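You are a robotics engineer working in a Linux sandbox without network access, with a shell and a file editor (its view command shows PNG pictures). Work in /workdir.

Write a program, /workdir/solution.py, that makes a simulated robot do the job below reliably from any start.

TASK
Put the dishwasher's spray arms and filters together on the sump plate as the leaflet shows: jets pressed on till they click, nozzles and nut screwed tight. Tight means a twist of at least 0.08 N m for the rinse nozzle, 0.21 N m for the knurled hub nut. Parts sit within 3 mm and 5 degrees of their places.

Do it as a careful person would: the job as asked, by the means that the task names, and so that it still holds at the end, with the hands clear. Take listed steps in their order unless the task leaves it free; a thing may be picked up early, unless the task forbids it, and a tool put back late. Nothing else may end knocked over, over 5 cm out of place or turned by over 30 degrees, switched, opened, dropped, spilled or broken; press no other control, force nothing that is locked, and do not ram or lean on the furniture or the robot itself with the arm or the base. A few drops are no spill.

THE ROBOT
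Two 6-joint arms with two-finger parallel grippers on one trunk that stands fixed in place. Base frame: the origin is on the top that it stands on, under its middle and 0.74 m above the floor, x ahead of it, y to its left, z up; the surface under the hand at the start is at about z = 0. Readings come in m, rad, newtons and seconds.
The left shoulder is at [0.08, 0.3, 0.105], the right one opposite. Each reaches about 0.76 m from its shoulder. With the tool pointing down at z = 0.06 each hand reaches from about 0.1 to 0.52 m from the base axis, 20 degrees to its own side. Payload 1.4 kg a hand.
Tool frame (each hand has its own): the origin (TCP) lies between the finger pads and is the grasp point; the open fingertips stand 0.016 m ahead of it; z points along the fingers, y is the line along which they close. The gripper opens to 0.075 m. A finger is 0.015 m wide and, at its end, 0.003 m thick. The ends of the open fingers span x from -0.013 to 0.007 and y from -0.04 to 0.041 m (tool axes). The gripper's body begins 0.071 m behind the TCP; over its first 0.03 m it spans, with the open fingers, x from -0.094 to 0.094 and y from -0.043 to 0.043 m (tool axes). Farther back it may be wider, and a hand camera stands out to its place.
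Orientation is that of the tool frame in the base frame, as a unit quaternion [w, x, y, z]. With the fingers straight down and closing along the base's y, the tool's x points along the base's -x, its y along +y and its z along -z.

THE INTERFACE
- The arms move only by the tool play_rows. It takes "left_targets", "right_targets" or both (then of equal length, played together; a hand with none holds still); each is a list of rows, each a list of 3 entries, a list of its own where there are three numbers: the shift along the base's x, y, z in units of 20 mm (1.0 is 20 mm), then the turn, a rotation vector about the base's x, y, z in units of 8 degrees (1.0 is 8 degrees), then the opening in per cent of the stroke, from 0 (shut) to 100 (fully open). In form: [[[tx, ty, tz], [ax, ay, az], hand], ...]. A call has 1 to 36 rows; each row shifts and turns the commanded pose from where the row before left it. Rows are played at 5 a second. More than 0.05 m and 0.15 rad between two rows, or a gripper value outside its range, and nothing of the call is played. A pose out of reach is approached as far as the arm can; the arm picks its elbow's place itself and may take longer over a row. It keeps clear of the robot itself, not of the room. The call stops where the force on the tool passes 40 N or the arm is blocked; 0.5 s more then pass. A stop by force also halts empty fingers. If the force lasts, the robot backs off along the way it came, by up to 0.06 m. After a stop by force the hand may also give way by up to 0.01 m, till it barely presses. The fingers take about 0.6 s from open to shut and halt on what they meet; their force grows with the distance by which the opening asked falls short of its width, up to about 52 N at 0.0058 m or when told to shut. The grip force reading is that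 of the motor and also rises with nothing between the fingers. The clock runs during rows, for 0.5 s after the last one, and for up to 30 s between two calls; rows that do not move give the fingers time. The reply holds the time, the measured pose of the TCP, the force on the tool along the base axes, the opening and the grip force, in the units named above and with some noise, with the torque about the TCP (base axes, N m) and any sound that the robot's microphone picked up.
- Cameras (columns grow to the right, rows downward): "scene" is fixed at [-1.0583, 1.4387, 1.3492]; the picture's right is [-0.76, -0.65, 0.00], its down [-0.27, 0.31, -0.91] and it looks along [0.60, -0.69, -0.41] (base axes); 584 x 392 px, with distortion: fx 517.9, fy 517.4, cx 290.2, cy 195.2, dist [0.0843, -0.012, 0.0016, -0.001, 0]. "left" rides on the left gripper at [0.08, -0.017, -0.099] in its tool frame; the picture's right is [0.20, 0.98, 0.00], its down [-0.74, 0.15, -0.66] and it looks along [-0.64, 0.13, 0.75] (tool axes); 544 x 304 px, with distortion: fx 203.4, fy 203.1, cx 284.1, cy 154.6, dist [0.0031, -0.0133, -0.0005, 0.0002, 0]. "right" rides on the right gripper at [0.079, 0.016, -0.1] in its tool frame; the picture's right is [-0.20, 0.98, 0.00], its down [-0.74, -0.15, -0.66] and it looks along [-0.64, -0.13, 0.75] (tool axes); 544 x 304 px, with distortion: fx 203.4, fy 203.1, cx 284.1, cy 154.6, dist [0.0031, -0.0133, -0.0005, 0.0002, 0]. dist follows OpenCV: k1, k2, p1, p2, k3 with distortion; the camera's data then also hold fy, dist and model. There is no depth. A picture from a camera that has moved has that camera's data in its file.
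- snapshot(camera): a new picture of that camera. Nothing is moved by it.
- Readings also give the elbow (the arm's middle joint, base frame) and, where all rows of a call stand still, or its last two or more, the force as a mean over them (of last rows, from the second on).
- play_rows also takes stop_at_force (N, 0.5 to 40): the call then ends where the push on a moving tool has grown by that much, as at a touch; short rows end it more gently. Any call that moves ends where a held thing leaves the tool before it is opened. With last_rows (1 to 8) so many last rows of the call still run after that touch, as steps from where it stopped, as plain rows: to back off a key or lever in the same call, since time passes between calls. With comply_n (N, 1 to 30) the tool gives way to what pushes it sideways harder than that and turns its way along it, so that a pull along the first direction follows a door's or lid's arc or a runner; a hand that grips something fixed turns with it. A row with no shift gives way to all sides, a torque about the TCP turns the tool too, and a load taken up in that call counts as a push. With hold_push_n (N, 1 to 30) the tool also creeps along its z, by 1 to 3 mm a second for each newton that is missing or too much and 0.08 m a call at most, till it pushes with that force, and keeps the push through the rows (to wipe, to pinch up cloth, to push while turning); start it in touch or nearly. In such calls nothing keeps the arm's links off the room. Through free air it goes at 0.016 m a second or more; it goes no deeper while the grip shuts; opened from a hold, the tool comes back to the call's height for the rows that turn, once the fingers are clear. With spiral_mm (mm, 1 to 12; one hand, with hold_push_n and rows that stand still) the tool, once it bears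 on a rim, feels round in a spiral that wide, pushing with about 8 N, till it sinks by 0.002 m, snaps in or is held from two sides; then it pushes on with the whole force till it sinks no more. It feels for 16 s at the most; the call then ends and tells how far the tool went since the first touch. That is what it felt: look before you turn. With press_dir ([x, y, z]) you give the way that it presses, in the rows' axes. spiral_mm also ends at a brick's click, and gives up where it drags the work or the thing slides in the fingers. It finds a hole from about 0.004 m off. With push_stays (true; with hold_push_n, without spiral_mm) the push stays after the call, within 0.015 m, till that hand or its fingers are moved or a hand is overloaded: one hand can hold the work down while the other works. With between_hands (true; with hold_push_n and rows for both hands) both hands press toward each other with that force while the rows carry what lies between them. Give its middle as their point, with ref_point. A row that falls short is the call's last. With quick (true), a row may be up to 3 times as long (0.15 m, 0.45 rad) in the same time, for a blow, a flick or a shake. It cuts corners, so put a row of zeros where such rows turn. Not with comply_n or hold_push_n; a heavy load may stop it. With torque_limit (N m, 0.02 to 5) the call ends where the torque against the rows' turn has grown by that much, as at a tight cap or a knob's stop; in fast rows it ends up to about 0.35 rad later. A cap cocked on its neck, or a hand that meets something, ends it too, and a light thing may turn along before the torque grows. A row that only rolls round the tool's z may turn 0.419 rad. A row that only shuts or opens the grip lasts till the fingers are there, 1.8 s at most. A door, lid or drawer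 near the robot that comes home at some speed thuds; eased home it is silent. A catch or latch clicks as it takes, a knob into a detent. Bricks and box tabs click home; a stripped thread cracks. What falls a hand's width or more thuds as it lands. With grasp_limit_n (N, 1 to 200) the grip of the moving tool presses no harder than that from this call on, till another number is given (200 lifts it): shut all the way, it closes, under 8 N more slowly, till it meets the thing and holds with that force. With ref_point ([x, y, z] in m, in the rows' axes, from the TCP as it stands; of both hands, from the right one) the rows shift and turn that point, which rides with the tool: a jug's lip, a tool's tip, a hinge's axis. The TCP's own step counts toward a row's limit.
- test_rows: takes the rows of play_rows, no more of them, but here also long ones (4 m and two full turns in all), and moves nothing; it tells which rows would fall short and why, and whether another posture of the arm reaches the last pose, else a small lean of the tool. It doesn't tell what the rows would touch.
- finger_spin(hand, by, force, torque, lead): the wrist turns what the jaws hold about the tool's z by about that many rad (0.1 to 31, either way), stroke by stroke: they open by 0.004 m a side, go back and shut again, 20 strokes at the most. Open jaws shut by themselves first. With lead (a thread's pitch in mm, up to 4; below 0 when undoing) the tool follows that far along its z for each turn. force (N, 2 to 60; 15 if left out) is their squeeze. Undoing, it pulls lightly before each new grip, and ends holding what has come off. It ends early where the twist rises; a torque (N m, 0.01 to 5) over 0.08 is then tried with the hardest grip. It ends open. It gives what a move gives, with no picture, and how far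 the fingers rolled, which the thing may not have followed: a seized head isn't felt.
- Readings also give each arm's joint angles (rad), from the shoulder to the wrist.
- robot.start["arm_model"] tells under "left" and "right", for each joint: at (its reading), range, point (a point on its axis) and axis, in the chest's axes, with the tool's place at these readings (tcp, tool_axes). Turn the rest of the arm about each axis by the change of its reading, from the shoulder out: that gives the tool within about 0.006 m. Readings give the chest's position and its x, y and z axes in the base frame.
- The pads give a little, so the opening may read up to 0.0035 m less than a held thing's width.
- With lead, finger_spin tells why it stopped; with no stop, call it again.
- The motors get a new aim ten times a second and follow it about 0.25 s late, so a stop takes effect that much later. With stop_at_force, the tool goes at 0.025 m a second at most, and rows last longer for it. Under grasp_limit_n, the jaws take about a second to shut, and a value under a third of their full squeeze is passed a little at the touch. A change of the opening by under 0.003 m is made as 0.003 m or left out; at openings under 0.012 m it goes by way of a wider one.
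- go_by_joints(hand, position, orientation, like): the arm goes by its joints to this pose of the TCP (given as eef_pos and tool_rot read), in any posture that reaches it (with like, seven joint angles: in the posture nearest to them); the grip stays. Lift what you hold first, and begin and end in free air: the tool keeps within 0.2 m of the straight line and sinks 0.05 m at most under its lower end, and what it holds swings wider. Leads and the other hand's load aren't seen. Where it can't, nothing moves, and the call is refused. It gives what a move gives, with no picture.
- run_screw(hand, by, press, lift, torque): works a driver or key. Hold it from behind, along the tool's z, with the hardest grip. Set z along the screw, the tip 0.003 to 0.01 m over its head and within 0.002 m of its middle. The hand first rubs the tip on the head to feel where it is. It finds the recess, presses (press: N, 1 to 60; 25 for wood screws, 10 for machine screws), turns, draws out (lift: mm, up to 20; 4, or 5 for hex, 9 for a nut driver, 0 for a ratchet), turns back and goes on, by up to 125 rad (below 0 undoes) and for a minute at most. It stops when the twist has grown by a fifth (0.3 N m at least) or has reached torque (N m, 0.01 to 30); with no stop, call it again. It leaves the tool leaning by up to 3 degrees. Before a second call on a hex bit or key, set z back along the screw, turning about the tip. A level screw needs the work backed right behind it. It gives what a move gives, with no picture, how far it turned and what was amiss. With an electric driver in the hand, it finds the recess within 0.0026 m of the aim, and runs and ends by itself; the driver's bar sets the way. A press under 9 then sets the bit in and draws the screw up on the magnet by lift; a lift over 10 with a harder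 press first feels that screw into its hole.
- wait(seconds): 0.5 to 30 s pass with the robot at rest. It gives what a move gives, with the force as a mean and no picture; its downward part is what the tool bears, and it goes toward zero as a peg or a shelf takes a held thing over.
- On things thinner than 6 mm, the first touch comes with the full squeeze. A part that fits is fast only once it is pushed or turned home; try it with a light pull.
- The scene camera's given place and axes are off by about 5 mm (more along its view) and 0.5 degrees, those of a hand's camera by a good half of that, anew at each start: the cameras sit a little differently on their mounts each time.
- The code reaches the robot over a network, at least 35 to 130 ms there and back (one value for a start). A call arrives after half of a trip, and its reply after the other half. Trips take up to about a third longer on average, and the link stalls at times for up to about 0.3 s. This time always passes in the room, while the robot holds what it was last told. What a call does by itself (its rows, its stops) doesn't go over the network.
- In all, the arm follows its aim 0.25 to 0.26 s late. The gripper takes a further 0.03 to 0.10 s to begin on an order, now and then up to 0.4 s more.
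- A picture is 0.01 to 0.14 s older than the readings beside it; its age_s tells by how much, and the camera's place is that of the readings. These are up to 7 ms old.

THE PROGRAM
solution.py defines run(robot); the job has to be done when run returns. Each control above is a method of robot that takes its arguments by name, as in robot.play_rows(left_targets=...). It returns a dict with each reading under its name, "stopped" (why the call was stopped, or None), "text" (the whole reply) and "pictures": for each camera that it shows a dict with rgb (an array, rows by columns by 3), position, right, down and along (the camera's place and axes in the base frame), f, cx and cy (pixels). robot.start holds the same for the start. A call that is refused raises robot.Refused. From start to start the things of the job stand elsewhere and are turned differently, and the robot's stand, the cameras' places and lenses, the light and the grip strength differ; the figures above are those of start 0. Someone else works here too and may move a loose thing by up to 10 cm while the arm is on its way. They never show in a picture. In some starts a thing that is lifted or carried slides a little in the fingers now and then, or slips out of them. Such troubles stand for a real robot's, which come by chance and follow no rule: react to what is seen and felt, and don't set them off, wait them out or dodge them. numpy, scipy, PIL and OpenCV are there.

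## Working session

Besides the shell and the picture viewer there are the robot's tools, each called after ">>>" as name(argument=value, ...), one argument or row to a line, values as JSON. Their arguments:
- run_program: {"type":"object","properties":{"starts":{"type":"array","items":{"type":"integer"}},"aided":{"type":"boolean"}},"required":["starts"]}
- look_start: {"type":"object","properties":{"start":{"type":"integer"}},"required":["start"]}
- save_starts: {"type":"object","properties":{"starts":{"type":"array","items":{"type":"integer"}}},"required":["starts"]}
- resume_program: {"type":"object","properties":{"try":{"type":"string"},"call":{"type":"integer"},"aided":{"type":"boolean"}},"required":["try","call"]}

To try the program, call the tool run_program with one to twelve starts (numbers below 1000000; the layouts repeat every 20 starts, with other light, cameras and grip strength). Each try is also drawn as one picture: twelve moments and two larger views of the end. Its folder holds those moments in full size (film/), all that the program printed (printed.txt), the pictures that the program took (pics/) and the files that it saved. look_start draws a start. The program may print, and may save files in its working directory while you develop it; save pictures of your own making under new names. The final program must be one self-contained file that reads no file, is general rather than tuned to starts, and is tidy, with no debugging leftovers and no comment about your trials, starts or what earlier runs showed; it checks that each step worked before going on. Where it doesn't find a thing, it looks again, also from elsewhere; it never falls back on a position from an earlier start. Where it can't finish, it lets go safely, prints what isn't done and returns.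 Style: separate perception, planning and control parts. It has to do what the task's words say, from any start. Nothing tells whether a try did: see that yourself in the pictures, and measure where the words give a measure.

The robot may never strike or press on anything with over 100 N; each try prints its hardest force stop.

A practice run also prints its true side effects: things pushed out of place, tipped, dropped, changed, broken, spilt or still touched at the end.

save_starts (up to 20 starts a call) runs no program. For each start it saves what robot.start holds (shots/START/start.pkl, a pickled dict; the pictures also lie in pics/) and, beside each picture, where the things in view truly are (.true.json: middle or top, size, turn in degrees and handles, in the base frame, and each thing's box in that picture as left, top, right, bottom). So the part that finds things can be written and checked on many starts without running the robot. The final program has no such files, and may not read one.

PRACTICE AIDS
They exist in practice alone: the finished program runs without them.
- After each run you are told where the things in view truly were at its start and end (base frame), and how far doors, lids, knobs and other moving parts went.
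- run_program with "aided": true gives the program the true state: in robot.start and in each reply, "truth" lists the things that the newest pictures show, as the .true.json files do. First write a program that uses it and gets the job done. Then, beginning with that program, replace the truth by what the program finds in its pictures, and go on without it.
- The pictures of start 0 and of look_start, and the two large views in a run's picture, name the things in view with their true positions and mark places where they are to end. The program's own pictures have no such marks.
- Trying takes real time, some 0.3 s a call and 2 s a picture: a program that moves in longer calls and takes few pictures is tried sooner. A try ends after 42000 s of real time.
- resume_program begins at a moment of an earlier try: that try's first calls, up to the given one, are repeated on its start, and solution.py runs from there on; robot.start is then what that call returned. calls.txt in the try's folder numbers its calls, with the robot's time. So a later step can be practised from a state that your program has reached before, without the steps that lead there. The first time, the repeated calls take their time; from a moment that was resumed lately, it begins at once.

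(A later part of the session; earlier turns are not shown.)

```bash
cd /workdir && cat runs/028_start18/trace.txt | cut -c1-260; ls runs/028_start18; cat src/60_planner.py
```

```text
[555 849s] STEP 12 rinse arm fill cpu 0
[556 855s]  plan right cost 5.0 lean 15 take 0 fit 34 swing 0 from [ 352. -263.    4.]
[564 864s]  took ['0.36/0.80', '0.35/0.80', 'grip'] gap 28.2 fit 0.37 in hand [ 2.99 -0.16 18.  ]
[566 869s] DROP rinse arm at [ 331. -156.  152.]
[578 887s]   spray scan True 0.31/0.49 1.8 -> 0.31/0.49 1.8 (true [333. -23.] z[64. 90.] yaw -92.0 tilt 0)
[580 890s]   spray scan True 0.33/0.48 1.6 -> 0.33/0.48 1.7 (true [333. -23.] z[64. 90.] yaw -92.0 tilt 0)
[580 890s] identify 4 views: arm(310,-146) middle [ 306. -137.   20.] tilt 110 rating 0.25F (true [ 310. -144.] z[ 3. 35.] yaw 24.0 tilt 154)
[580 890s] STEP 12 rinse arm fill cpu 21
[580 890s]  plan right cost 16.1 lean 10 take 24 fit 0 swing 0 from [ 310. -146.   24.]
[601 934s]   robot: ["right hand out of reach, approached as far as the arm can: row 1 (row 1: the arm can't take that pose from this posture; short by 0.0 m and 0.07 rad)"]
[606 940s]   TROUBLE in take : the fingers did not get hold of the rinse arm
[609 944s] STEP 12 rinse arm fill cpu 23
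[609 944s]  plan right cost 17.9 lean 20 take 24 fit 0 swing 0 from [ 308. -147.   21.]
[612 947s]   TROUBLE in _check_part : the rinse arm is not where it was
[624 969s] identify 4 views: arm(309,-138) middle [ 309. -139.   26.] tilt 2 rating 0.26F (true [ 309. -140.] z[ 8. 30.] yaw 24.0 tilt 180)
[624 969s] STEP 12 rinse arm fill cpu 44
[624 969s]  plan right cost 3.4 lean 0 take 24 fit 0 swing 0 from [ 309. -138.   16.]
[635 1002s]  took ['0.39/0.81', '0.33/0.79', 'grip'] gap 13.4 fit 0.29 in hand [-84.12  -0.25  19.31]
[640 1011s]  set down at [ 311. -137.   14.] tilt 2 lean 180 (true [ 310. -140.] z[ 8. 30.] yaw 24.0 tilt 180)
[652 1032s] identify 4 views: arm(310,-137) middle [ 311. -138.   26.] tilt 2 rating 0.26F (true [ 309. -140.] z[ 8. 30.] yaw 24.0 tilt 180)
[652 1032s]   TROUBLE in fill : no hand can bring a rinse arm to its seat
[652 1032s] STEP 12 rinse arm fill cpu 67
[652 1032s]  plan right cost 2.6 lean 10 take 24 fit 0 swing 0 from [ 311. -138.   15.]
[662 1063s]  took ['0.36/0.70', '0.33/0.74', 'grip'] gap 13.4 fit 0.31 in hand [-33.7    0.27  22.57]
[667 1072s]  set down at [ 312. -138.   15.] tilt 2 lean 170 (true [ 311. -142.] z[ 8. 30.] yaw 24.0 tilt 180)
[679 1093s] identify 4 views: arm(310,-139) middle [ 307. -131.   20.] tilt 112 rating 0.26F (true [ 309. -137.] z[ 3. 35.] yaw 24.0 tilt 154)
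[679 1093s]   TROUBLE in fill : no hand can bring a rinse arm to its seat
[679 1093s] STEP 12 rinse arm fill cpu 88
[679 1093s]  plan right cost 16.9 lean 30 take 24 fit 0 swing 0 from [ 311. -140.   24.]
[690 1126s]   TROUBLE in take : the fingers did not get hold of the rinse arm
[693 1130s] STEP 12 rinse arm fill cpu 90
[693 1130s]  plan right cost 17.6 lean 40 take 23 fit 0 swing 0 from [ 310. -141.   21.]
[696 1132s]   TROUBLE in _check_part : the rinse arm is not where it was
[708 1155s] identify 4 views: arm(309,-133) middle [ 310. -134.   26.] tilt 2 rating 0.25F (true [ 309. -136.] z[ 8. 30.] yaw 24.0 tilt 180)
[708 1155s] STEP 12 rinse arm fill cpu 111
[708 1155s]  plan right cost 3.9 lean -10 take 24 fit 0 swing 0 from [ 309. -133.   15.]
[716 1184s]  took ['0.34/0.69', '0.32/0.65', 'grip'] gap 13.6 fit 0.35 in hand [-81.32  -0.71   2.69]
[721 1194s]  set down at [ 311. -134.   13.] tilt 3 lean 170 (true [ 309. -137.] z[ 8. 30.] yaw 24.0 tilt 180)
[733 1216s] identify 4 views: arm(309,-133) middle [ 310. -134.   26.] tilt 2 rating 0.25F (true [ 308. -137.] z[ 8. 30.] yaw 24.0 tilt 180)
[733 1216s]   TROUBLE in fill : no hand can bring a rinse arm to its seat
[733 1216s] CRASH Traceback (most recent call last):
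  File "/workdir/dev/wrap.py", line 91, in harness
    if body: return body(job)
                    ~~~~^^^^^
  File "/workdir/dev/drops.py", line 25, in body
    for k,share in enumerate(shares): drop(job,seat,share,seed+k,tilts[k] if tilts else 0)
                                      ~~~~^^^^^^^^^^^^^^^^^^^^^^^^^^^^^^^^^^^^^^^^^^^^^^^^
  File "/workdir/dev/drops.py", line 18, in drop
    try: job.persist(job.fill,seat)
         ~~~~~~~~~~~^^^^^^^^^^^^^^^
  File "/workdir/dev/sol.py", line 2079, in persist
    return step(seat)
  File "/workdir/dev/wrap.py", line 25, in f
    try: r=f0(self,*a,**k)
           ~~^^^^^^^^^^^^^
  File "/workdir/dev/sol.py", line 2125, in fill
    fitting = Fitting(self.station, self.choose(plans, 'bring a %s to its seat' % seat.shape.name), seat)
                                    ~~~~~~~~~~~^^^^^^^^^^^^^^^^^^^^^^^^^^^^^^^^^^^^^^^^^^^^^^^^^^^
  File "/workdir/dev/sol.py", line 2099, in choose
    raise Trouble('no hand can ' + purpose)
sol.Trouble: no hand can bring a rinse arm to its seat

[733 1216s] END cpu 139
calls.txt
film
film.png
first.txt
log.pkl
looks.pkl
pics
printed.txt
solution.py
state_555.pkl
state_580.pkl
state_609.pkl
state_624.pkl
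state_652.pkl
state_679.pkl
state_693.pkl
state_708.pkl
trace.txt
views_580.pkl
views_624.pkl
views_652.pkl
views_679.pkl
views_708.pkl
views_733.pkl


# ======================================================================== planning

PAD = np.array([1., 0., 8.])    # where the pads hold a part, in the tool frame


def tool_pose(point, heading, lean):
    """The tool with its pads at the point, closing level, and leaning toward the heading. Takes arrays too."""
    heading, lean = np.broadcast_arrays(heading, lean)
    turn = Rotation.from_euler('ZY', np.stack([heading, np.pi - lean], -1).reshape(-1, 2)).as_matrix()
    result = np.zeros((*heading.shape, 4, 4))
    result[..., :3, :3], result[..., 3, 3] = turn.reshape(*heading.shape, 3, 3), 1
    result[..., :3, 3] = point - result[..., :3, :3] @ PAD
    return result


def heading_of(tool):
    return np.arctan2(-tool[..., 0, 1], tool[..., 1, 1])


def lean_of(tool):
    return np.arctan2(-tool[..., 2, 0], -tool[..., 2, 2])


def shifted(poses, shift):
    result = np.array(poses)
    result[..., :3, 3] += shift
    return result


class Grip:
    """How a kind of part is held: its width, how high the fingertips end, and how its flats repeat."""

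    def __init__(self, width, tips, period=0.):
        self.width, self.tips, self.period, self.opening = width, tips, period, width + 13

    def tools(self, where, heading, lean):
        height = self.tips + (FINGERTIP - PAD[2]) * np.cos(lean) + (7 - PAD[0]) * np.abs(np.sin(lean))
        return where @ tool_pose(np.multiply.outer(height, UP), heading - yaw_of(where), lean)

    def headings(self, where):
        return yaw_of(where) + np.arange(0, 2 * np.pi - 1e-6, self.period or 15 * DEG)

    def depth(self, shape):
        """How far the fingers reach down beside the part."""
        return shape.height - self.tips


class BodyGrip(Grip):
    """A grip across a part however it lies, a little above a point in it."""

    def __init__(self, part, point, heading, rise):
        points = transform(inverse(tool_pose(transform(part.pose(), point), heading, 0)) @ part.pose(), part.shape.points)
        super().__init__(np.ptp(points[np.abs(points[:, 0]) < 12, 1]), None)
        self.point, self.rise = point, rise

    def tools(self, where, heading, lean):
        return tool_pose(transform(where, self.point) + self.rise * UP, heading, lean)

    def depth(self, shape):
        return min(self.width / 2 + 8, 25)


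GRIPS = {CUP: Grip(15.2, 31), PIPE: Grip(23.2, 74), BUSH: Grip(31.8, 3), WASH_ARM: Grip(39.6, 3, np.pi),
         JET: Grip(15.8, 4.5), SLEEVE: Grip(25.2, 9), RINSE_ARM: Grip(29, 2.5, np.pi),
         NOZZLE: Grip(16.9, 4, np.pi / 3), COLLAR: Grip(27.6, 1.5), NUT: Grip(31, 4)}


class Thread:
    """How a part is screwed on. The twists are in newton metres beyond the joints' friction."""

    START = 40 * DEG    # the turn with which it takes hold

    def __init__(self, turns, push, snug, tight, step):
        self.turn, self.push, self.snug, self.tight, self.step = turns * 2 * np.pi, push, snug, tight, step


THREADS = {NOZZLE: Thread(3, push=1, snug=.12, tight=.18, step=2 * DEG),
           NUT: Thread(6, push=3, snug=.18, tight=.34, step=1.5 * DEG)}


class Seat:
    """Where a part belongs: a pose on another thing.

    On its way down the part can catch at the heights of the `ledges`, and it stays at `rest` until it is fastened.
    The hand takes it down to `low`. A seat on a spray arm has that arm's own seat as its `carrier`.
    """

    def __init__(self, shape, on, local, ledges, rest=0., low=-3., carrier=None):
        self.shape, self.on, self.local, self.carrier = shape, on, local, carrier
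        self.ledges, self.entry, self.rest, self.low = ledges, ledges[0], rest, low
        self.clear()

    def clear(self):
        self.part, self.fastened, self.turned, self.stops = None, False, 0., []

    def pose(self):
        return self.on.pose() @ self.local

    @property
    def misalignment(self):
        """How far the spray arm on this seat has to turn to point the right way."""
        return wrap(yaw_of(self.local) - yaw_of(self.part.local), np.pi)


class Plan:
    """Which hand takes a part with which grip, how it leans, and its headings when taking and when fitting it.

    To screw, the hand turns from `swing` on one side of the fitting heading to as far on the other.
    """

    def __init__(self, cost, part, side, lean, taking, fitting=None, swing=0., grip=None):
        self.cost, self.part, self.side, self.grip = cost, part, side, grip or GRIPS[part.shape]
        self.lean, self.taking, self.fitting, self.swing = lean, taking, fitting, swing

    def resembles(self, other):
        return self.side == other.side and self.swing == other.swing and abs(self.lean - other.lean) < 8 * DEG


class Planner:
    LEANS = np.arange(0, 51, 5) * DEG
    STEP = 10 * DEG
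    ROOM = 18.  # kept from everything on the way
    SIGHTLINE = rotation([0, -25 * DEG, 0]) @ UP    # in the tool frame; the camera sees past the fingers this way

    def __init__(self, scene):
        self.scene, self.keep_out = scene, (UNSEEN, np.eye(4))

    def clearance(self, hand, tools, gap, ignoring=(), loaded=False):
        """How near the hand, and what it holds if loaded, comes to anything at each of these poses."""
        shape = hand_shapes(hand.side, gap)[1]
        load = [thing for thing in self.scene.things if thing.rides_on(hand.tool)]
        bodies = [(shape, tools)] + [(thing.shape, tools @ thing.local) for thing in load if loaded]
        obstacles = [self.keep_out] + [(thing.shape, thing.pose()) for thing in self.scene.things
                                       if thing not in load and thing not in ignoring]
        obstacles += [(hand_shapes(other.side, other.gap)[1], other.tool.pose())
                      for other in self.scene.hands.values() if other is not hand and loaded]
        obstacles += [(SHOULDER, upright(*other.kinematics.base[:2])) for other in self.scene.hands.values()]
        result = np.full(len(tools), 60.)
        for body, poses in bodies:
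            points = body.points @ np.swapaxes(poses[:, :3, :3], 1, 2) + poses[:, None, :3, 3]
            result = np.minimum(result, points[..., 2].min(1))
            low, high = points.min(1), points.max(1)
            for obstacle, where in obstacles:
                others = transform(where, obstacle.points)
                near = np.all((others.min(0) < high + 25) & (others.max(0) > low - 25), axis=1)
                if near.any():
                    inward = obstacle.distance(transform(inverse(where), points[near])).min(1)
                    outward = body.distance((others - poses[near, None, :3, 3]) @ poses[near, :3, :3]).min(1)
                    result[near] = np.min([result[near], inward, outward], axis=0)
        return result

    def _costs(self, hand, tools, rises, gap, ignoring=(), least_room=.5):
        """What speaks against each tool pose, which must also be reached when risen by each of the rises."""
        postures, margins = hand.posture_for(np.array([shifted(tools, rise * UP) for rise in rises]))
        margins, costs = margins.min(0), np.full(len(tools), np.inf)
        reach = length(tools[:, :2, 3] - hand.kinematics.base[:2])
        able = margins > 3 * DEG
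        if able.any():
            room = self.clearance(hand, shifted(tools[able], rises[0] * UP), gap, ignoring)
            costs[able] = (np.where(room > least_room, 3 / room.clip(.5, 10), np.inf) + 15 * DEG / margins[able].clip(0, .35)
                           + .5 * postures[0, able, 5] ** 2 + (reach[able] / 400) ** 2)
        return costs + (lean_of(tools) / (28 * DEG)) ** 2

    def _best_headings(self, hand, part, where, rises, swing=0.):
        """For each lean, the cost of holding the part at this pose with the best heading, and that heading."""
        grip, steps = GRIPS[part.shape], round(swing / self.STEP)
        headings = np.arange(0, 2 * np.pi - 1e-6, self.STEP) if swing else grip.headings(where)
        heading, lean = (each.ravel() for each in np.meshgrid(headings, self.LEANS))
        costs = self._costs(hand, grip.tools(where, heading, lean), rises, grip.opening, [part], 3. if swing else .5)
        costs = np.mean([np.roll(costs.reshape(len(self.LEANS), -1), k, 1) for k in range(-steps, steps + 1)], axis=0)
        return costs.min(1), headings[costs.argmin(1)]

    def _plans(self, part, side, costs, takings, fittings, swing=0.):
        return [Plan(cost, part, side, *rest, swing) for cost, *rest in zip(costs, self.LEANS, takings, fittings)
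                if np.isfinite(cost)]

    def bringings(self, parts, seat):
        """The ways to bring one of these parts, if it stands nearly upright, to the seat."""
        swing, plans = Thread.START / 2 * (seat.shape in THREADS), []
        for side, hand in self.scene.hands.items():
            fitting_costs, fittings = self._best_headings(hand, parts[0], seat.pose(),
                                                          (max(seat.low, 0), seat.entry + 12), swing)
            for part in (part for part in parts if tilt_of(part.pose()) < 25 * DEG):
                costs, takings = self._best_headings(hand, part, part.pose(), (1.5, 30))
                plans += self._plans(part, side, costs + fitting_costs, takings, fittings, swing)
        return plans

    def fastenings(self, seat):
        """The ways to press or screw the part on this seat. Every stroke begins with the fingers on two flats."""
        swings, plans = {60 * DEG: 0, 30 * DEG: 3} if seat.shape in THREADS else {0: 0}, []
        for (side, hand), (swing, extra) in product(self.scene.hands.items(), swings.items()):
            costs, fittings = self._best_headings(hand, seat.part, seat.pose(), (seat.low, 25), swing)
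            takings = fittings + swing - (fittings + swing - yaw_of(seat.part.pose())) % (GRIPS[seat.shape].period or 1e-9)
            plans += self._plans(seat.part, side, costs + extra, takings, fittings, swing)
        return plans

    def pickups(self, part):
        """The ways to pick up a part that has fallen over or lies awkwardly, leaning toward its foot."""
        shape, where, plans = part.shape, part.pose(), []
        long, leans = shape in SPRAY_ARMS, np.arange(-50, 51, 10) * DEG
        axis = where[:3, 0 if long else 2]
        headings = np.arctan2(axis[1], axis[0]) + np.arange(0, 360, 30 if axis[2] > .9 else 180) * DEG
        points = [(share * shape.reach, 0, max(.4 * shape.height, shape.height - 30))
                  for share in ((0, .3, -.3, .7, -.7) if long else (0,))]
        for (side, hand), point, heading, rise in product(self.scene.hands.items(), points, headings, (0, 3)):
            grip = BodyGrip(part, point, heading, rise)
            tools = grip.tools(where, heading, leans)
            slants = np.arccos(np.clip(-tools[:, :3, 2] @ where[:3, 2], -1, 1))
            costs = (self._costs(hand, tools, (1.5, 30), grip.opening, [part])
                     + (slants / (30 * DEG)) ** 2 + abs(point[0]) / 40 + rise / 4)
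            plans += [Plan(cost, part, side, lean, heading, grip=grip) for cost, lean in zip(costs, leans) if np.isfinite(cost)]
        return plans

    def set_downs(self, hand, part, opening, count=4000):
        """Tool poses, the best first, that set the held part on a free spot of a tray, as upright as may be."""
        random, shape, up = self.scene.random, part.shape, part.pose()[:3, 2]
        tray = min((thing for thing in self.scene.things if thing.shape is TRAY),
                   key=lambda tray: length(tray.place - hand.kinematics.base))
        righting = np.cross(up, UP) / max(length(up[:2]), 1e-9) * tilt_of(part.pose())
        turns = (Rotation.from_rotvec(random.uniform(0, 2 * np.pi, (count, 1)) * UP)
                 * Rotation.from_rotvec(random.uniform(.4, 1.2, (count, 1)).clip(None, 1) * righting))
        tools = np.tile(np.eye(4), (count, 1, 1))
        tools[:, :3, :3] = turns.as_matrix() @ hand.tool.pose()[:3, :3]
        tools[:, :3, 3] = transform(tray.pose(), random.uniform(*TRAY.box, (count, 3)))
        points = np.vstack([transform(part.local, shape.points[::3]), hand_shapes(hand.side, opening)[0].points[::3]])
        points = points[(points[:, 2] > 0) | (np.arange(len(points)) < len(shape.points[::3]))]
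        points = points @ np.swapaxes(tools[:, :3, :3], 1, 2) + tools[:, None, :3, 3]
        tools[:, 2, 3] += TRAY_FLOOR + 2 - points[..., 2].min(1)
        inside = np.all(np.abs(transform(inverse(tray.pose()), points)[..., :2]) < TRAY.box[1][:2] - 12, axis=(1, 2))
        tools = tools[inside][:500]
        poses = tools @ part.local
        patches = shape.patch @ np.swapaxes(poses[:, :3, :3], 1, 2) + poses[:, None, :3, 3]
        room = np.min([thing.shape.distance(transform(inverse(thing.pose()), patches)).min(1)
                       for thing in self.scene.things if thing.shape is not TRAY and thing is not part], axis=0)
        costs = (self._costs(hand, tools, (0, 28), opening) + np.where(room > 25, 120 / room.clip(25, 80), np.inf)
                 + (np.arccos(poses[:, 2, 2].clip(-1, 1)) / (6 * DEG)) ** 2)
        return tools[np.argsort(costs)[:np.isfinite(costs).sum()]]

    def nudges(self, seats, axis, angle):
        """The ways to turn a spray arm about its axis with the fingers around the part on one of these seats."""
        plans = []
        for seat, (side, hand) in ((seat, each) for seat in seats for each in self.scene.hands.items()):
            grip, riders = GRIPS[seat.shape], [thing for thing in self.scene.things if thing.rides_on(seat.on)]
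            along = yaw_of(seat.pose()) + np.array([-25, 0, 25, 155, 180, 205]) * DEG
            heading, lean = (each.ravel() for each in np.meshgrid(along, self.LEANS))
            tools = grip.tools(seat.pose(), heading, lean)
            costs = (self._costs(hand, tools, (0, 30), grip.opening, [seat.part])
                     + self._costs(hand, turned(tools, axis, angle * UP), (0, 30), grip.opening, riders))
            plans += [Plan(cost, seat.part, side, *rest) for cost, *rest in zip(costs, lean, heading, heading + angle)
                      if np.isfinite(cost)]
        return plans

    def views(self, hand, point):
        """Tool poses from which the camera looks down on the point, each from another side."""
        heading, lean, height = (each.ravel() for each in np.meshgrid(
            np.arange(24) * 15 * DEG, np.arange(0, 31, 10) * DEG, point[2] + np.array([135, 180])))
        tools = tool_pose(np.multiply.outer(height, UP), heading, lean)
        eyes, rays = (tools @ hand.camera.local)[:, :3, 3], tools[:, :3, :3] @ self.SIGHTLINE
        tools = shifted(tools, point - eyes - rays * ((point[2] - eyes[:, 2]) / rays[:, 2])[:, None])
        costs = self._costs(hand, tools, (0,), hand.gap, least_room=self.ROOM) + (height < point[2] + 150) * .3
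        costs[length(tools[:, :2, 3] - hand.kinematics.base[:2]) < 140] = np.inf
        while np.isfinite(costs).any():
            best = costs.argmin()
            yield tools[best]
            costs += 3 * np.exp(-(wrap(heading - heading[best]) / (35 * DEG)) ** 2)
            costs[best] = np.inf

    def _detours(self, hand, posture):
        """The posture itself, and others above it and nearer to the shoulder."""
        tool = hand.tool_at(posture)
        point, heading, lean = transform(tool, PAD), heading_of(tool), lean_of(tool)
        inward = np.r_[hand.kinematics.base[:2] - point[:2], 0]
        detours = [posture]
        for rise, back in ((20, 0), (45, 0), (80, 0), (120, 0), (170, 0), (40, .2), (90, .2), (150, .3)):
            tools = tool_pose(point + rise * UP + back * inward, heading, lean + np.arange(0, 41, 8) * DEG)
            postures, margins = hand.posture_for(tools, np.tile(posture, (len(tools), 1)))
            detours += list(postures[margins > DEG][:1])
        return detours

    def path(self, hand, goal):
        """Postures through which the hand, with what it holds, gets to the goal posture untouched."""
        start = hand.joints.posture
        ends = hand.tool_at(np.array([start, goal]))
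        end_room = self.clearance(hand, ends, hand.gap, loaded=True)
        known = {}

        def is_free(a, b, growth):
            """Whether the room along a stretch grows by so much with the distance from the path's ends."""
            key = a.tobytes() + b.tobytes()
            if key not in known:
                tools = hand.tool_at(np.linspace(a, b, int(length(b - a) / .03) + 3))
                known[key] = (length(tools[:, None, :3, 3] - ends[:, :3, 3]),
                              self.clearance(hand, tools, hand.gap, loaded=True))
            distances, room = known[key]
            return np.all(room >= (end_room - 1 + growth * distances).min(1).clip(None, self.ROOM))

        routes = [(start, a, b, goal) for a in self._detours(hand, start) for b in self._detours(hand, goal)]
        routes.sort(key=lambda route: length(np.diff(route, axis=0)).sum())
        for growth, route in product((.15, .06, .02), routes):
            if all(is_free(route[i], route[i + 1], growth) for i in (0, 2, 1)):
                return [b for a, b in zip(route, route[1:]) if a is not b] or [goal]
        raise Trouble('there is no free way for the %s hand' % hand.side)
```

```bash
cd /workdir && cat src/85_fitting.py
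```

```text
# ======================================================================== the job: fitting one part

class Moved(Trouble):
    """The plate is not where it was."""


class Fitting:
    """One hand takes one part, brings it to its seat and fastens it there."""

    AIMS = ((0, 0), (0, 0), (0, 0), (-1.5, 0), (1.5, 0), (0, 1.2), (0, -1.2), (-3, 0), (3, 0))     # ahead and aside
    SEEMS_NEARER = 1.4  # a small part's outline shows slightly too large

    def __init__(self, station, plan, seat):
        self.station, self.scene, self.arm = station, station.scene, station.use(plan.side)
        self.plan, self.part, self.seat, self.grip = plan, plan.part, seat, plan.grip
        self.clicks, self.taken_at = station.link.clicks, None

    @property
    def rise(self):
        """How far above its seat the part is."""
        return transform(inverse(self.seat.pose()), self.part.place)[2]

    @property
    def held(self):
        return self.part.parent is self.arm.hand.tool

    def _grasping(self, heading, rise=0.):
        return shifted(self.grip.tools(self.part.pose(), heading, self.plan.lean), rise * UP)

    def _holding(self, rise, aim=(0, 0, 0)):
        """The tool's pose at which the part that it holds stands over its seat."""
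        where = self.seat.pose() @ upright(*np.add(aim, rise * UP))
        turn = self.plan.fitting + self.plan.swing - heading_of(where @ inverse(self.part.local))
        turn -= wrap(turn, np.pi) * (self.part.shape in SPRAY_ARMS)
        return where @ upright(yaw=turn) @ inverse(self.part.local)

    def _look_at_seat(self):
        station, seat, picture = self.station, self.seat, self.station.look(self.arm)
        if not (station.shows_spray_arm(picture, self.arm, seat.carrier) if seat.carrier else
                station.shows(picture, self.arm, seat.on, SHIFTED)):
            raise Moved('the %s is not where it was' % seat.on.shape.name)
        return picture

    def _note_touch(self):
        """What the seat is on may have moved; a spray arm as far as the fingers have carried a part on it."""
        if self.seat.carrier:
            x, y, _ = transform(inverse(self.seat.on.pose()), transform(self.arm.tool, PAD))
            self.station.level(self.seat.carrier, np.arctan(y / x) * (self.part is self.seat.part))
        else:
            self.scene.loosen(self.seat.on, SHIFTED / 12)

    def _check_part(self):
        """Makes sure that the part, and what stands around it, is where it was."""
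        picture = self._look_at_seat() if self.part is self.seat.part else self.station.look(self.arm)
        near = [thing for thing in self.scene.things if thing.parent is None and thing.shape not in FLOORS
                and thing.seen > .75 and length(thing.place - self.part.place) < 110 and thing.fit < .1]
        for thing in dict.fromkeys([self.part] + near):
            if not self.station.shows(picture, self.arm, thing, SHIFTED):
                self.scene.lose(thing)
                raise Trouble('the %s is not where it was' % thing.shape.name)

    def _shut(self):
        self.arm.shut()
        if not -3 < self.arm.hand.gap - self.grip.width < 2.5:
            raise Trouble('the fingers did not get hold of the %s' % self.part.shape.name)

    def _look_at_grip(self):
        """Finds where the part is in the shut fingers. That it is midway between them tells how far away it is."""
        part, tool = self.part, self.arm.hand.tool
        self.scene.loosen(part, spread(1.5, (0, 0, 3 * bool(self.grip.period))))
        on_axis = transform(inverse(part.pose()), transform(tool.pose(), PAD)) * UP
        aside = transform(inverse(tool.pose()) @ part.pose(), on_axis)[1]
        self.scene.constrain(tool, part, spread((99, .1, 99), 99), np.array([0, aside, 0, 0, 0, 0]))
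        self.station.look(self.arm)

    def _deepen(self, distance):
        """Takes the held part to be so much farther from the camera than it seems."""
        part, camera = self.part, self.arm.hand.camera
        ray = transform(inverse(part.pose()), camera.place)
        part.local = part.local @ pose(place=-distance * ray / length(ray))
        self.scene.constrain(part, camera, spread(.4, 99))

    def take(self):
        arm, part = self.arm, self.part
        turn = self.plan.taking - yaw_of(part.pose())

        def grasp(rise=0.):
            return self._grasping(yaw_of(part.pose()) + turn if self.grip.period else self.plan.taking, rise)

        arm.open(self.grip.opening)
        self.station.go(arm, grasp(25 if part is self.seat.part else 30))
        self._check_part()
        if self.station.planner.clearance(arm.hand, grasp(1.5)[None], self.grip.opening, [part])[0] < -.5:
            raise Trouble('there is no room to take the %s' % part.shape.name)
        above = self.grip.depth(part.shape) + 5
        arm.glide(grasp(above))
        self._check_part()
        arm.settle(grasp(above), 1.2, 3)
        if arm.glide(grasp())[2] > 7:
            raise Trouble('the fingers met something beside the %s' % part.shape.name)
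        for again in (True, True, False):
            arm.settle(grasp(), .8, 4)
            self._shut()
            self._look_at_grip()
            if not again or length(transform(arm.tool, PAD) - transform(grasp(), PAD)) < 3:
                break
            arm.open(self.grip.opening)
        self.scene.reparent(part, arm.hand.tool)
        self._deepen(self.SEEMS_NEARER * (part.shape not in (CUP, PIPE)))
        self.taken_at = arm.tool

    def _check_approach(self):
        """Makes sure of the seat, and of how the part sits in the fingers."""
        if self.arm.hand.gap < self.grip.width - 4:
            raise Trouble('the %s slipped out of the fingers' % self.part.shape.name)
        self.scene.reconsider(self._look_at_seat(), self.arm.hand, self.part, SLID, inverse(self.part.local) @ pose(place=PAD))

    def _felt_rise(self):
        """The rise of the part once it has been lowered. A spray arm may have given way under it."""
        before = self.scene.remember()
        if self.seat.carrier:
            self.scene.loosen(self.seat.on, TIPPED)
            self.station.look(self.arm, 2)
        rise = self.rise
        self.scene.recall(before)
        return rise

    def _feel_round(self, rise, aim):
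        angles = np.linspace(0, 4 * np.pi, 21)[1:]
        circle = np.minimum(angles / 3, 2.2)[:, None] * np.c_[np.cos(angles), np.sin(angles), 0 * angles]
        self.arm.follow([self._holding(rise, aim + step) for step in [*circle, circle[-1] / 2, np.zeros(3)]])

    def _hover(self, rise, aim):
        self.arm.glide(self._holding(rise, aim), 4.)
        for _ in range(1 + (self.part.shape is NOZZLE)):
            self.station.look(self.arm)
            self.arm.settle(self._holding(rise, aim), tries=5)

    def _start_thread(self):
        """Gives the part a short turn, so that its thread takes hold."""
        turns = np.linspace(0, -Thread.START, 7)[1:]
        self.arm.follow([turned(self._holding(self.seat.low), self.part.place, turn * UP) for turn in turns])
        self.seat.turned = Thread.START

    def _holds_against_pull(self):
        self.arm.relax()
        start = self.arm.tool
        self.arm.glide(shifted(start, 7 * UP), 3., free=False)
        holds = (self.arm.tool - start)[2, 3] < 3.5
        if holds:
            self.arm.glide(start, 3., free=False)
        return holds

    def _pass(self, ledge):
        """Takes the part down past a ledge. Where it catches, that tells how far from the camera it truly is.

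        The nut goes too short a way onto the spindle for that to show, so it is tried with a turn and a pull.
        """
        arm, seat = self.arm, self.seat
        below = max(ledge - 9, seat.low)
        for aim in self.AIMS:
            aim = rotation((self.plan.fitting + self.plan.swing - yaw_of(seat.pose())) * UP) @ [*aim, 0]
            self._hover(ledge + 3.5, aim)
            arm.glide(self._holding(below, aim), 3., free=False)
            caught_at = self._felt_rise()
            if caught_at > (ledge + below) / 2 or seat.shape is NUT:
                self._feel_round(below, aim)
            if seat.shape is NUT:
                self._start_thread()
                if self._holds_against_pull():
                    return
            elif caught_at < (ledge + below) / 2 or self._felt_rise() < (ledge + below) / 2:
                return
            arm.glide(self._holding(ledge + 6, aim), 3., free=False)
            self._note_touch()
            self._check_approach()
            self._deepen(np.clip(caught_at - ledge, -3, 3))
        raise Trouble('the %s does not go onto its seat' % seat.shape.name)

    def insert(self):
        arm, seat = self.arm, self.seat
        arm.lift(28)
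        self.station.go(arm, self._holding(seat.entry + 12))
        self._check_approach()
        for ledge in seat.ledges:
            self._pass(ledge)
        if seat.shape is NOZZLE:
            self._start_thread()
        elif seat.ledges[-1] - 9 > seat.low:
            arm.glide(self._holding(seat.low), 3., free=False)
            if self.rise > max(seat.low, 0) + 6:
                raise Trouble('the %s jams on its way down' % seat.shape.name)
        seat.part, seat.fastened = self.part, not seat.rest

    def press(self):
        """Presses a jet on until it clicks. The hand follows the wash arm, which tips under the push."""
        arm, level, support = self.arm, self._holding(self.seat.rest), self.seat.on.pose()
        outward = np.sign(self.seat.local[0, 3])
        tipped = turned(level, transform(support, [12 * outward, 0, 8.5]), 5.5 * DEG * outward * support[:3, 1])
        arm.glide(tipped, 3., free=False)
        drift = np.zeros(3)
        for force in range(6, 37, 3):
            drift = drift * [1, 1, 0] + (transform(arm.tool, PAD) - transform(tipped, PAD)) * [-.5, -.5, 1]
            arm.follow([shifted(tipped, drift)], force)
            if self.station.link.clicks > self.clicks:
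                break
        arm.follow([shifted(tipped, drift)], force / 2)
        arm.open(self.grip.width + 4)   # held any longer, the jet could be prised off again
        arm.glide(level, 4., free=False)
        if self.station.link.clicks <= self.clicks:
            raise Trouble('the wash jet did not click on')
        self.seat.fastened = True

    def _arc(self, start, end, step):
        """The tool's poses as it turns about the part, between two angles from the middle of its swing."""
        return [self._grasping(self.plan.fitting + angle)
                for angle in np.linspace(start, end, int(abs(end - start) / step) + 2)[1:]]

    @property
    def _angle(self):
        return wrap(heading_of(self.arm.tool) - self.plan.fitting)

    def _stroke(self, thread, friction):
        """Turns the part through one swing of the hand, and returns the twist if it has come tight."""
        arm, end = self.arm, -self.plan.swing
        pace = 7.5 if self.seat.turned + 2.4 * self.plan.swing < thread.turn else 3.5
        for _ in range(8):
            try:
                arm.follow(self._arc(self._angle, end, pace * DEG), thread.push, torque_limit=thread.snug)
                return None
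            except Snug:
                for count, goal in enumerate(self._arc(self._angle, end - 2 * DEG, thread.step)):
                    arm.follow([goal], thread.push)
                    twist = arm.twist - friction
                    if twist > thread.tight:
                        arm.relax()
                        return twist
                    if count > 4 and twist < thread.snug / 2:
                        break
                else:
                    return None
        return None

    def _carry_back(self, tolerance):
        """Turns a spray arm, by the part that the fingers hold on it, to where it should point."""
        angle = np.clip(self.seat.carrier.misalignment, -25 * DEG, 25 * DEG) if self.seat.carrier else 0
        if abs(angle) > tolerance:
            turns = np.linspace(0, angle, int(abs(angle) / (3 * DEG)) + 2)[1:]
            self.arm.follow([turned(self.arm.tool, self.seat.on.place, turn * UP) for turn in turns])
            self._note_touch()

    def _regrip(self):
        """Grips the part by two flats as far back in the swing as possible, but not where it has just stopped."""
        arm, swing, stop = self.arm, self.plan.swing, self._angle
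        angles = stop + np.arange(-2, 3) * 60 * DEG
        angles = angles[(angles < swing + 6 * DEG) & (angles > min(25 * DEG - swing, stop - DEG))]
        angle = swing if stop < 6 * DEG - swing else max(angles, key=lambda angle: (angle != stop, angle), default=stop)
        arm.open(self.grip.width + 9)
        arm.follow(self._arc(stop, angle, 8 * DEG), free=True)
        self._look_at_seat()
        arm.settle(self._grasping(self.plan.fitting + angle), 1.2, 2)
        self._shut()

    def screw(self):
        """Screws the part on stroke by stroke until it is tight, and returns the twist that it took.

        A finger that catches on something feels the same, so it has to stop at the same turn in a second grip.
        """
        arm, seat, thread = self.arm, self.seat, THREADS[self.part.shape]
        idle_twists = [.05]
        self._settle_on_seat()
        while seat.turned < 1.5 * thread.turn:
            self._carry_back(4 * DEG)
            start = self._angle
            try:
                twist = self._stroke(thread, np.median(idle_twists))
            finally:
                seat.turned += start - self._angle
            self._note_touch()
            self._settle_on_seat()
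            if twist:
                seat.stops = [stop for stop in seat.stops if abs(seat.turned - stop) < 30 * DEG] + [seat.turned]
                seat.fastened = len(seat.stops) > (1 if seat.turned > .85 * thread.turn else 2)
                self._carry_back(DEG)
                if seat.fastened:
                    return twist
                if len(seat.stops) > 1:
                    raise Trouble('the %s jams before it is home' % seat.shape.name)
            else:
                idle_twists.append(arm.twist)
            self._regrip()
        raise Trouble('the %s does not come tight' % seat.shape.name)

    def _settle_on_seat(self):
        """From now on the part, which the fingers are around, is taken to ride on its seat."""
        share = self.seat.turned / THREADS[self.part.shape].turn if self.part.shape in THREADS else 0
        rise = self.seat.rest * max(1 - share, 0) * (not self.seat.fastened)
        yaw = heading_of(self.arm.tool) if self.part.shape is NOZZLE else yaw_of(self.part.pose())
        yaw = wrap(yaw - yaw_of(self.seat.pose()), self.part.shape.period or 2 * np.pi)
        self.scene.put(self.part, self.seat.on, self.seat.local @ upright(z=rise, yaw=yaw),
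                       spread((.3, .3, .5), (.7, .7, 4 * bool(self.grip.period))))

    def let_go(self):
        """Opens the fingers and lifts them clear."""
        self.arm.relax()
        self.arm.open(max(self.grip.width + 9, self.arm.opening))
        if self.part is self.seat.part:
            if self.held:
                self._settle_on_seat()
            self._note_touch()
            self.arm.lift(max(self.seat.entry + 8 - max(self.seat.low, 0), 25))
        else:
            if self.held:
                self.scene.lose(self.part)
            self.arm.lift(28)

    def confirm(self):
        """Makes sure that the part sits in its place."""
        picture = self.station.look(self.arm, 2)
        if self.seat.carrier:
            self.station.shows_spray_arm(picture, self.arm, self.seat.carrier)
        elif self.part.shape is not NUT:
            self.scene.reconsider(picture, self.arm.hand, self.part, spread((2, 2, 5), (4, 4, 4)))
            miss = inverse(self.seat.pose()) @ self.part.pose()
            if length(miss[:3, 3]) > 3.5 or tilt_of(miss) > 7 * DEG:
                self.seat.clear()
                self.scene.reparent(self.part, None)
                raise Trouble('the %s does not sit right' % self.part.shape.name)

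    def set_down(self):
        """Stands a part that is still held, and not on its seat, on a free spot or else where it came from."""
        arm, part = self.arm, self.part
        if not self.held or part is self.seat.part:
            return
        arm.shut()
        if arm.hand.gap < self.grip.width - 4:
            return
        on_seat = length(part.place[:2] - self.seat.pose()[:2, 3]) < 15
        arm.lift(max(self.seat.entry + 12 - self.rise, 0) if on_seat else 28)
        for goal in [*self.station.planner.set_downs(arm.hand, part, self.grip.width + 9)[:4], self.taken_at]:
            if self.station.can_go(arm, shifted(goal, 28 * UP)):
                break
        self.station.go(arm, shifted(goal, 28 * UP))
        self.station.look(arm)
        arm.glide(shifted(goal, -2 * UP), 4., free=False)
```

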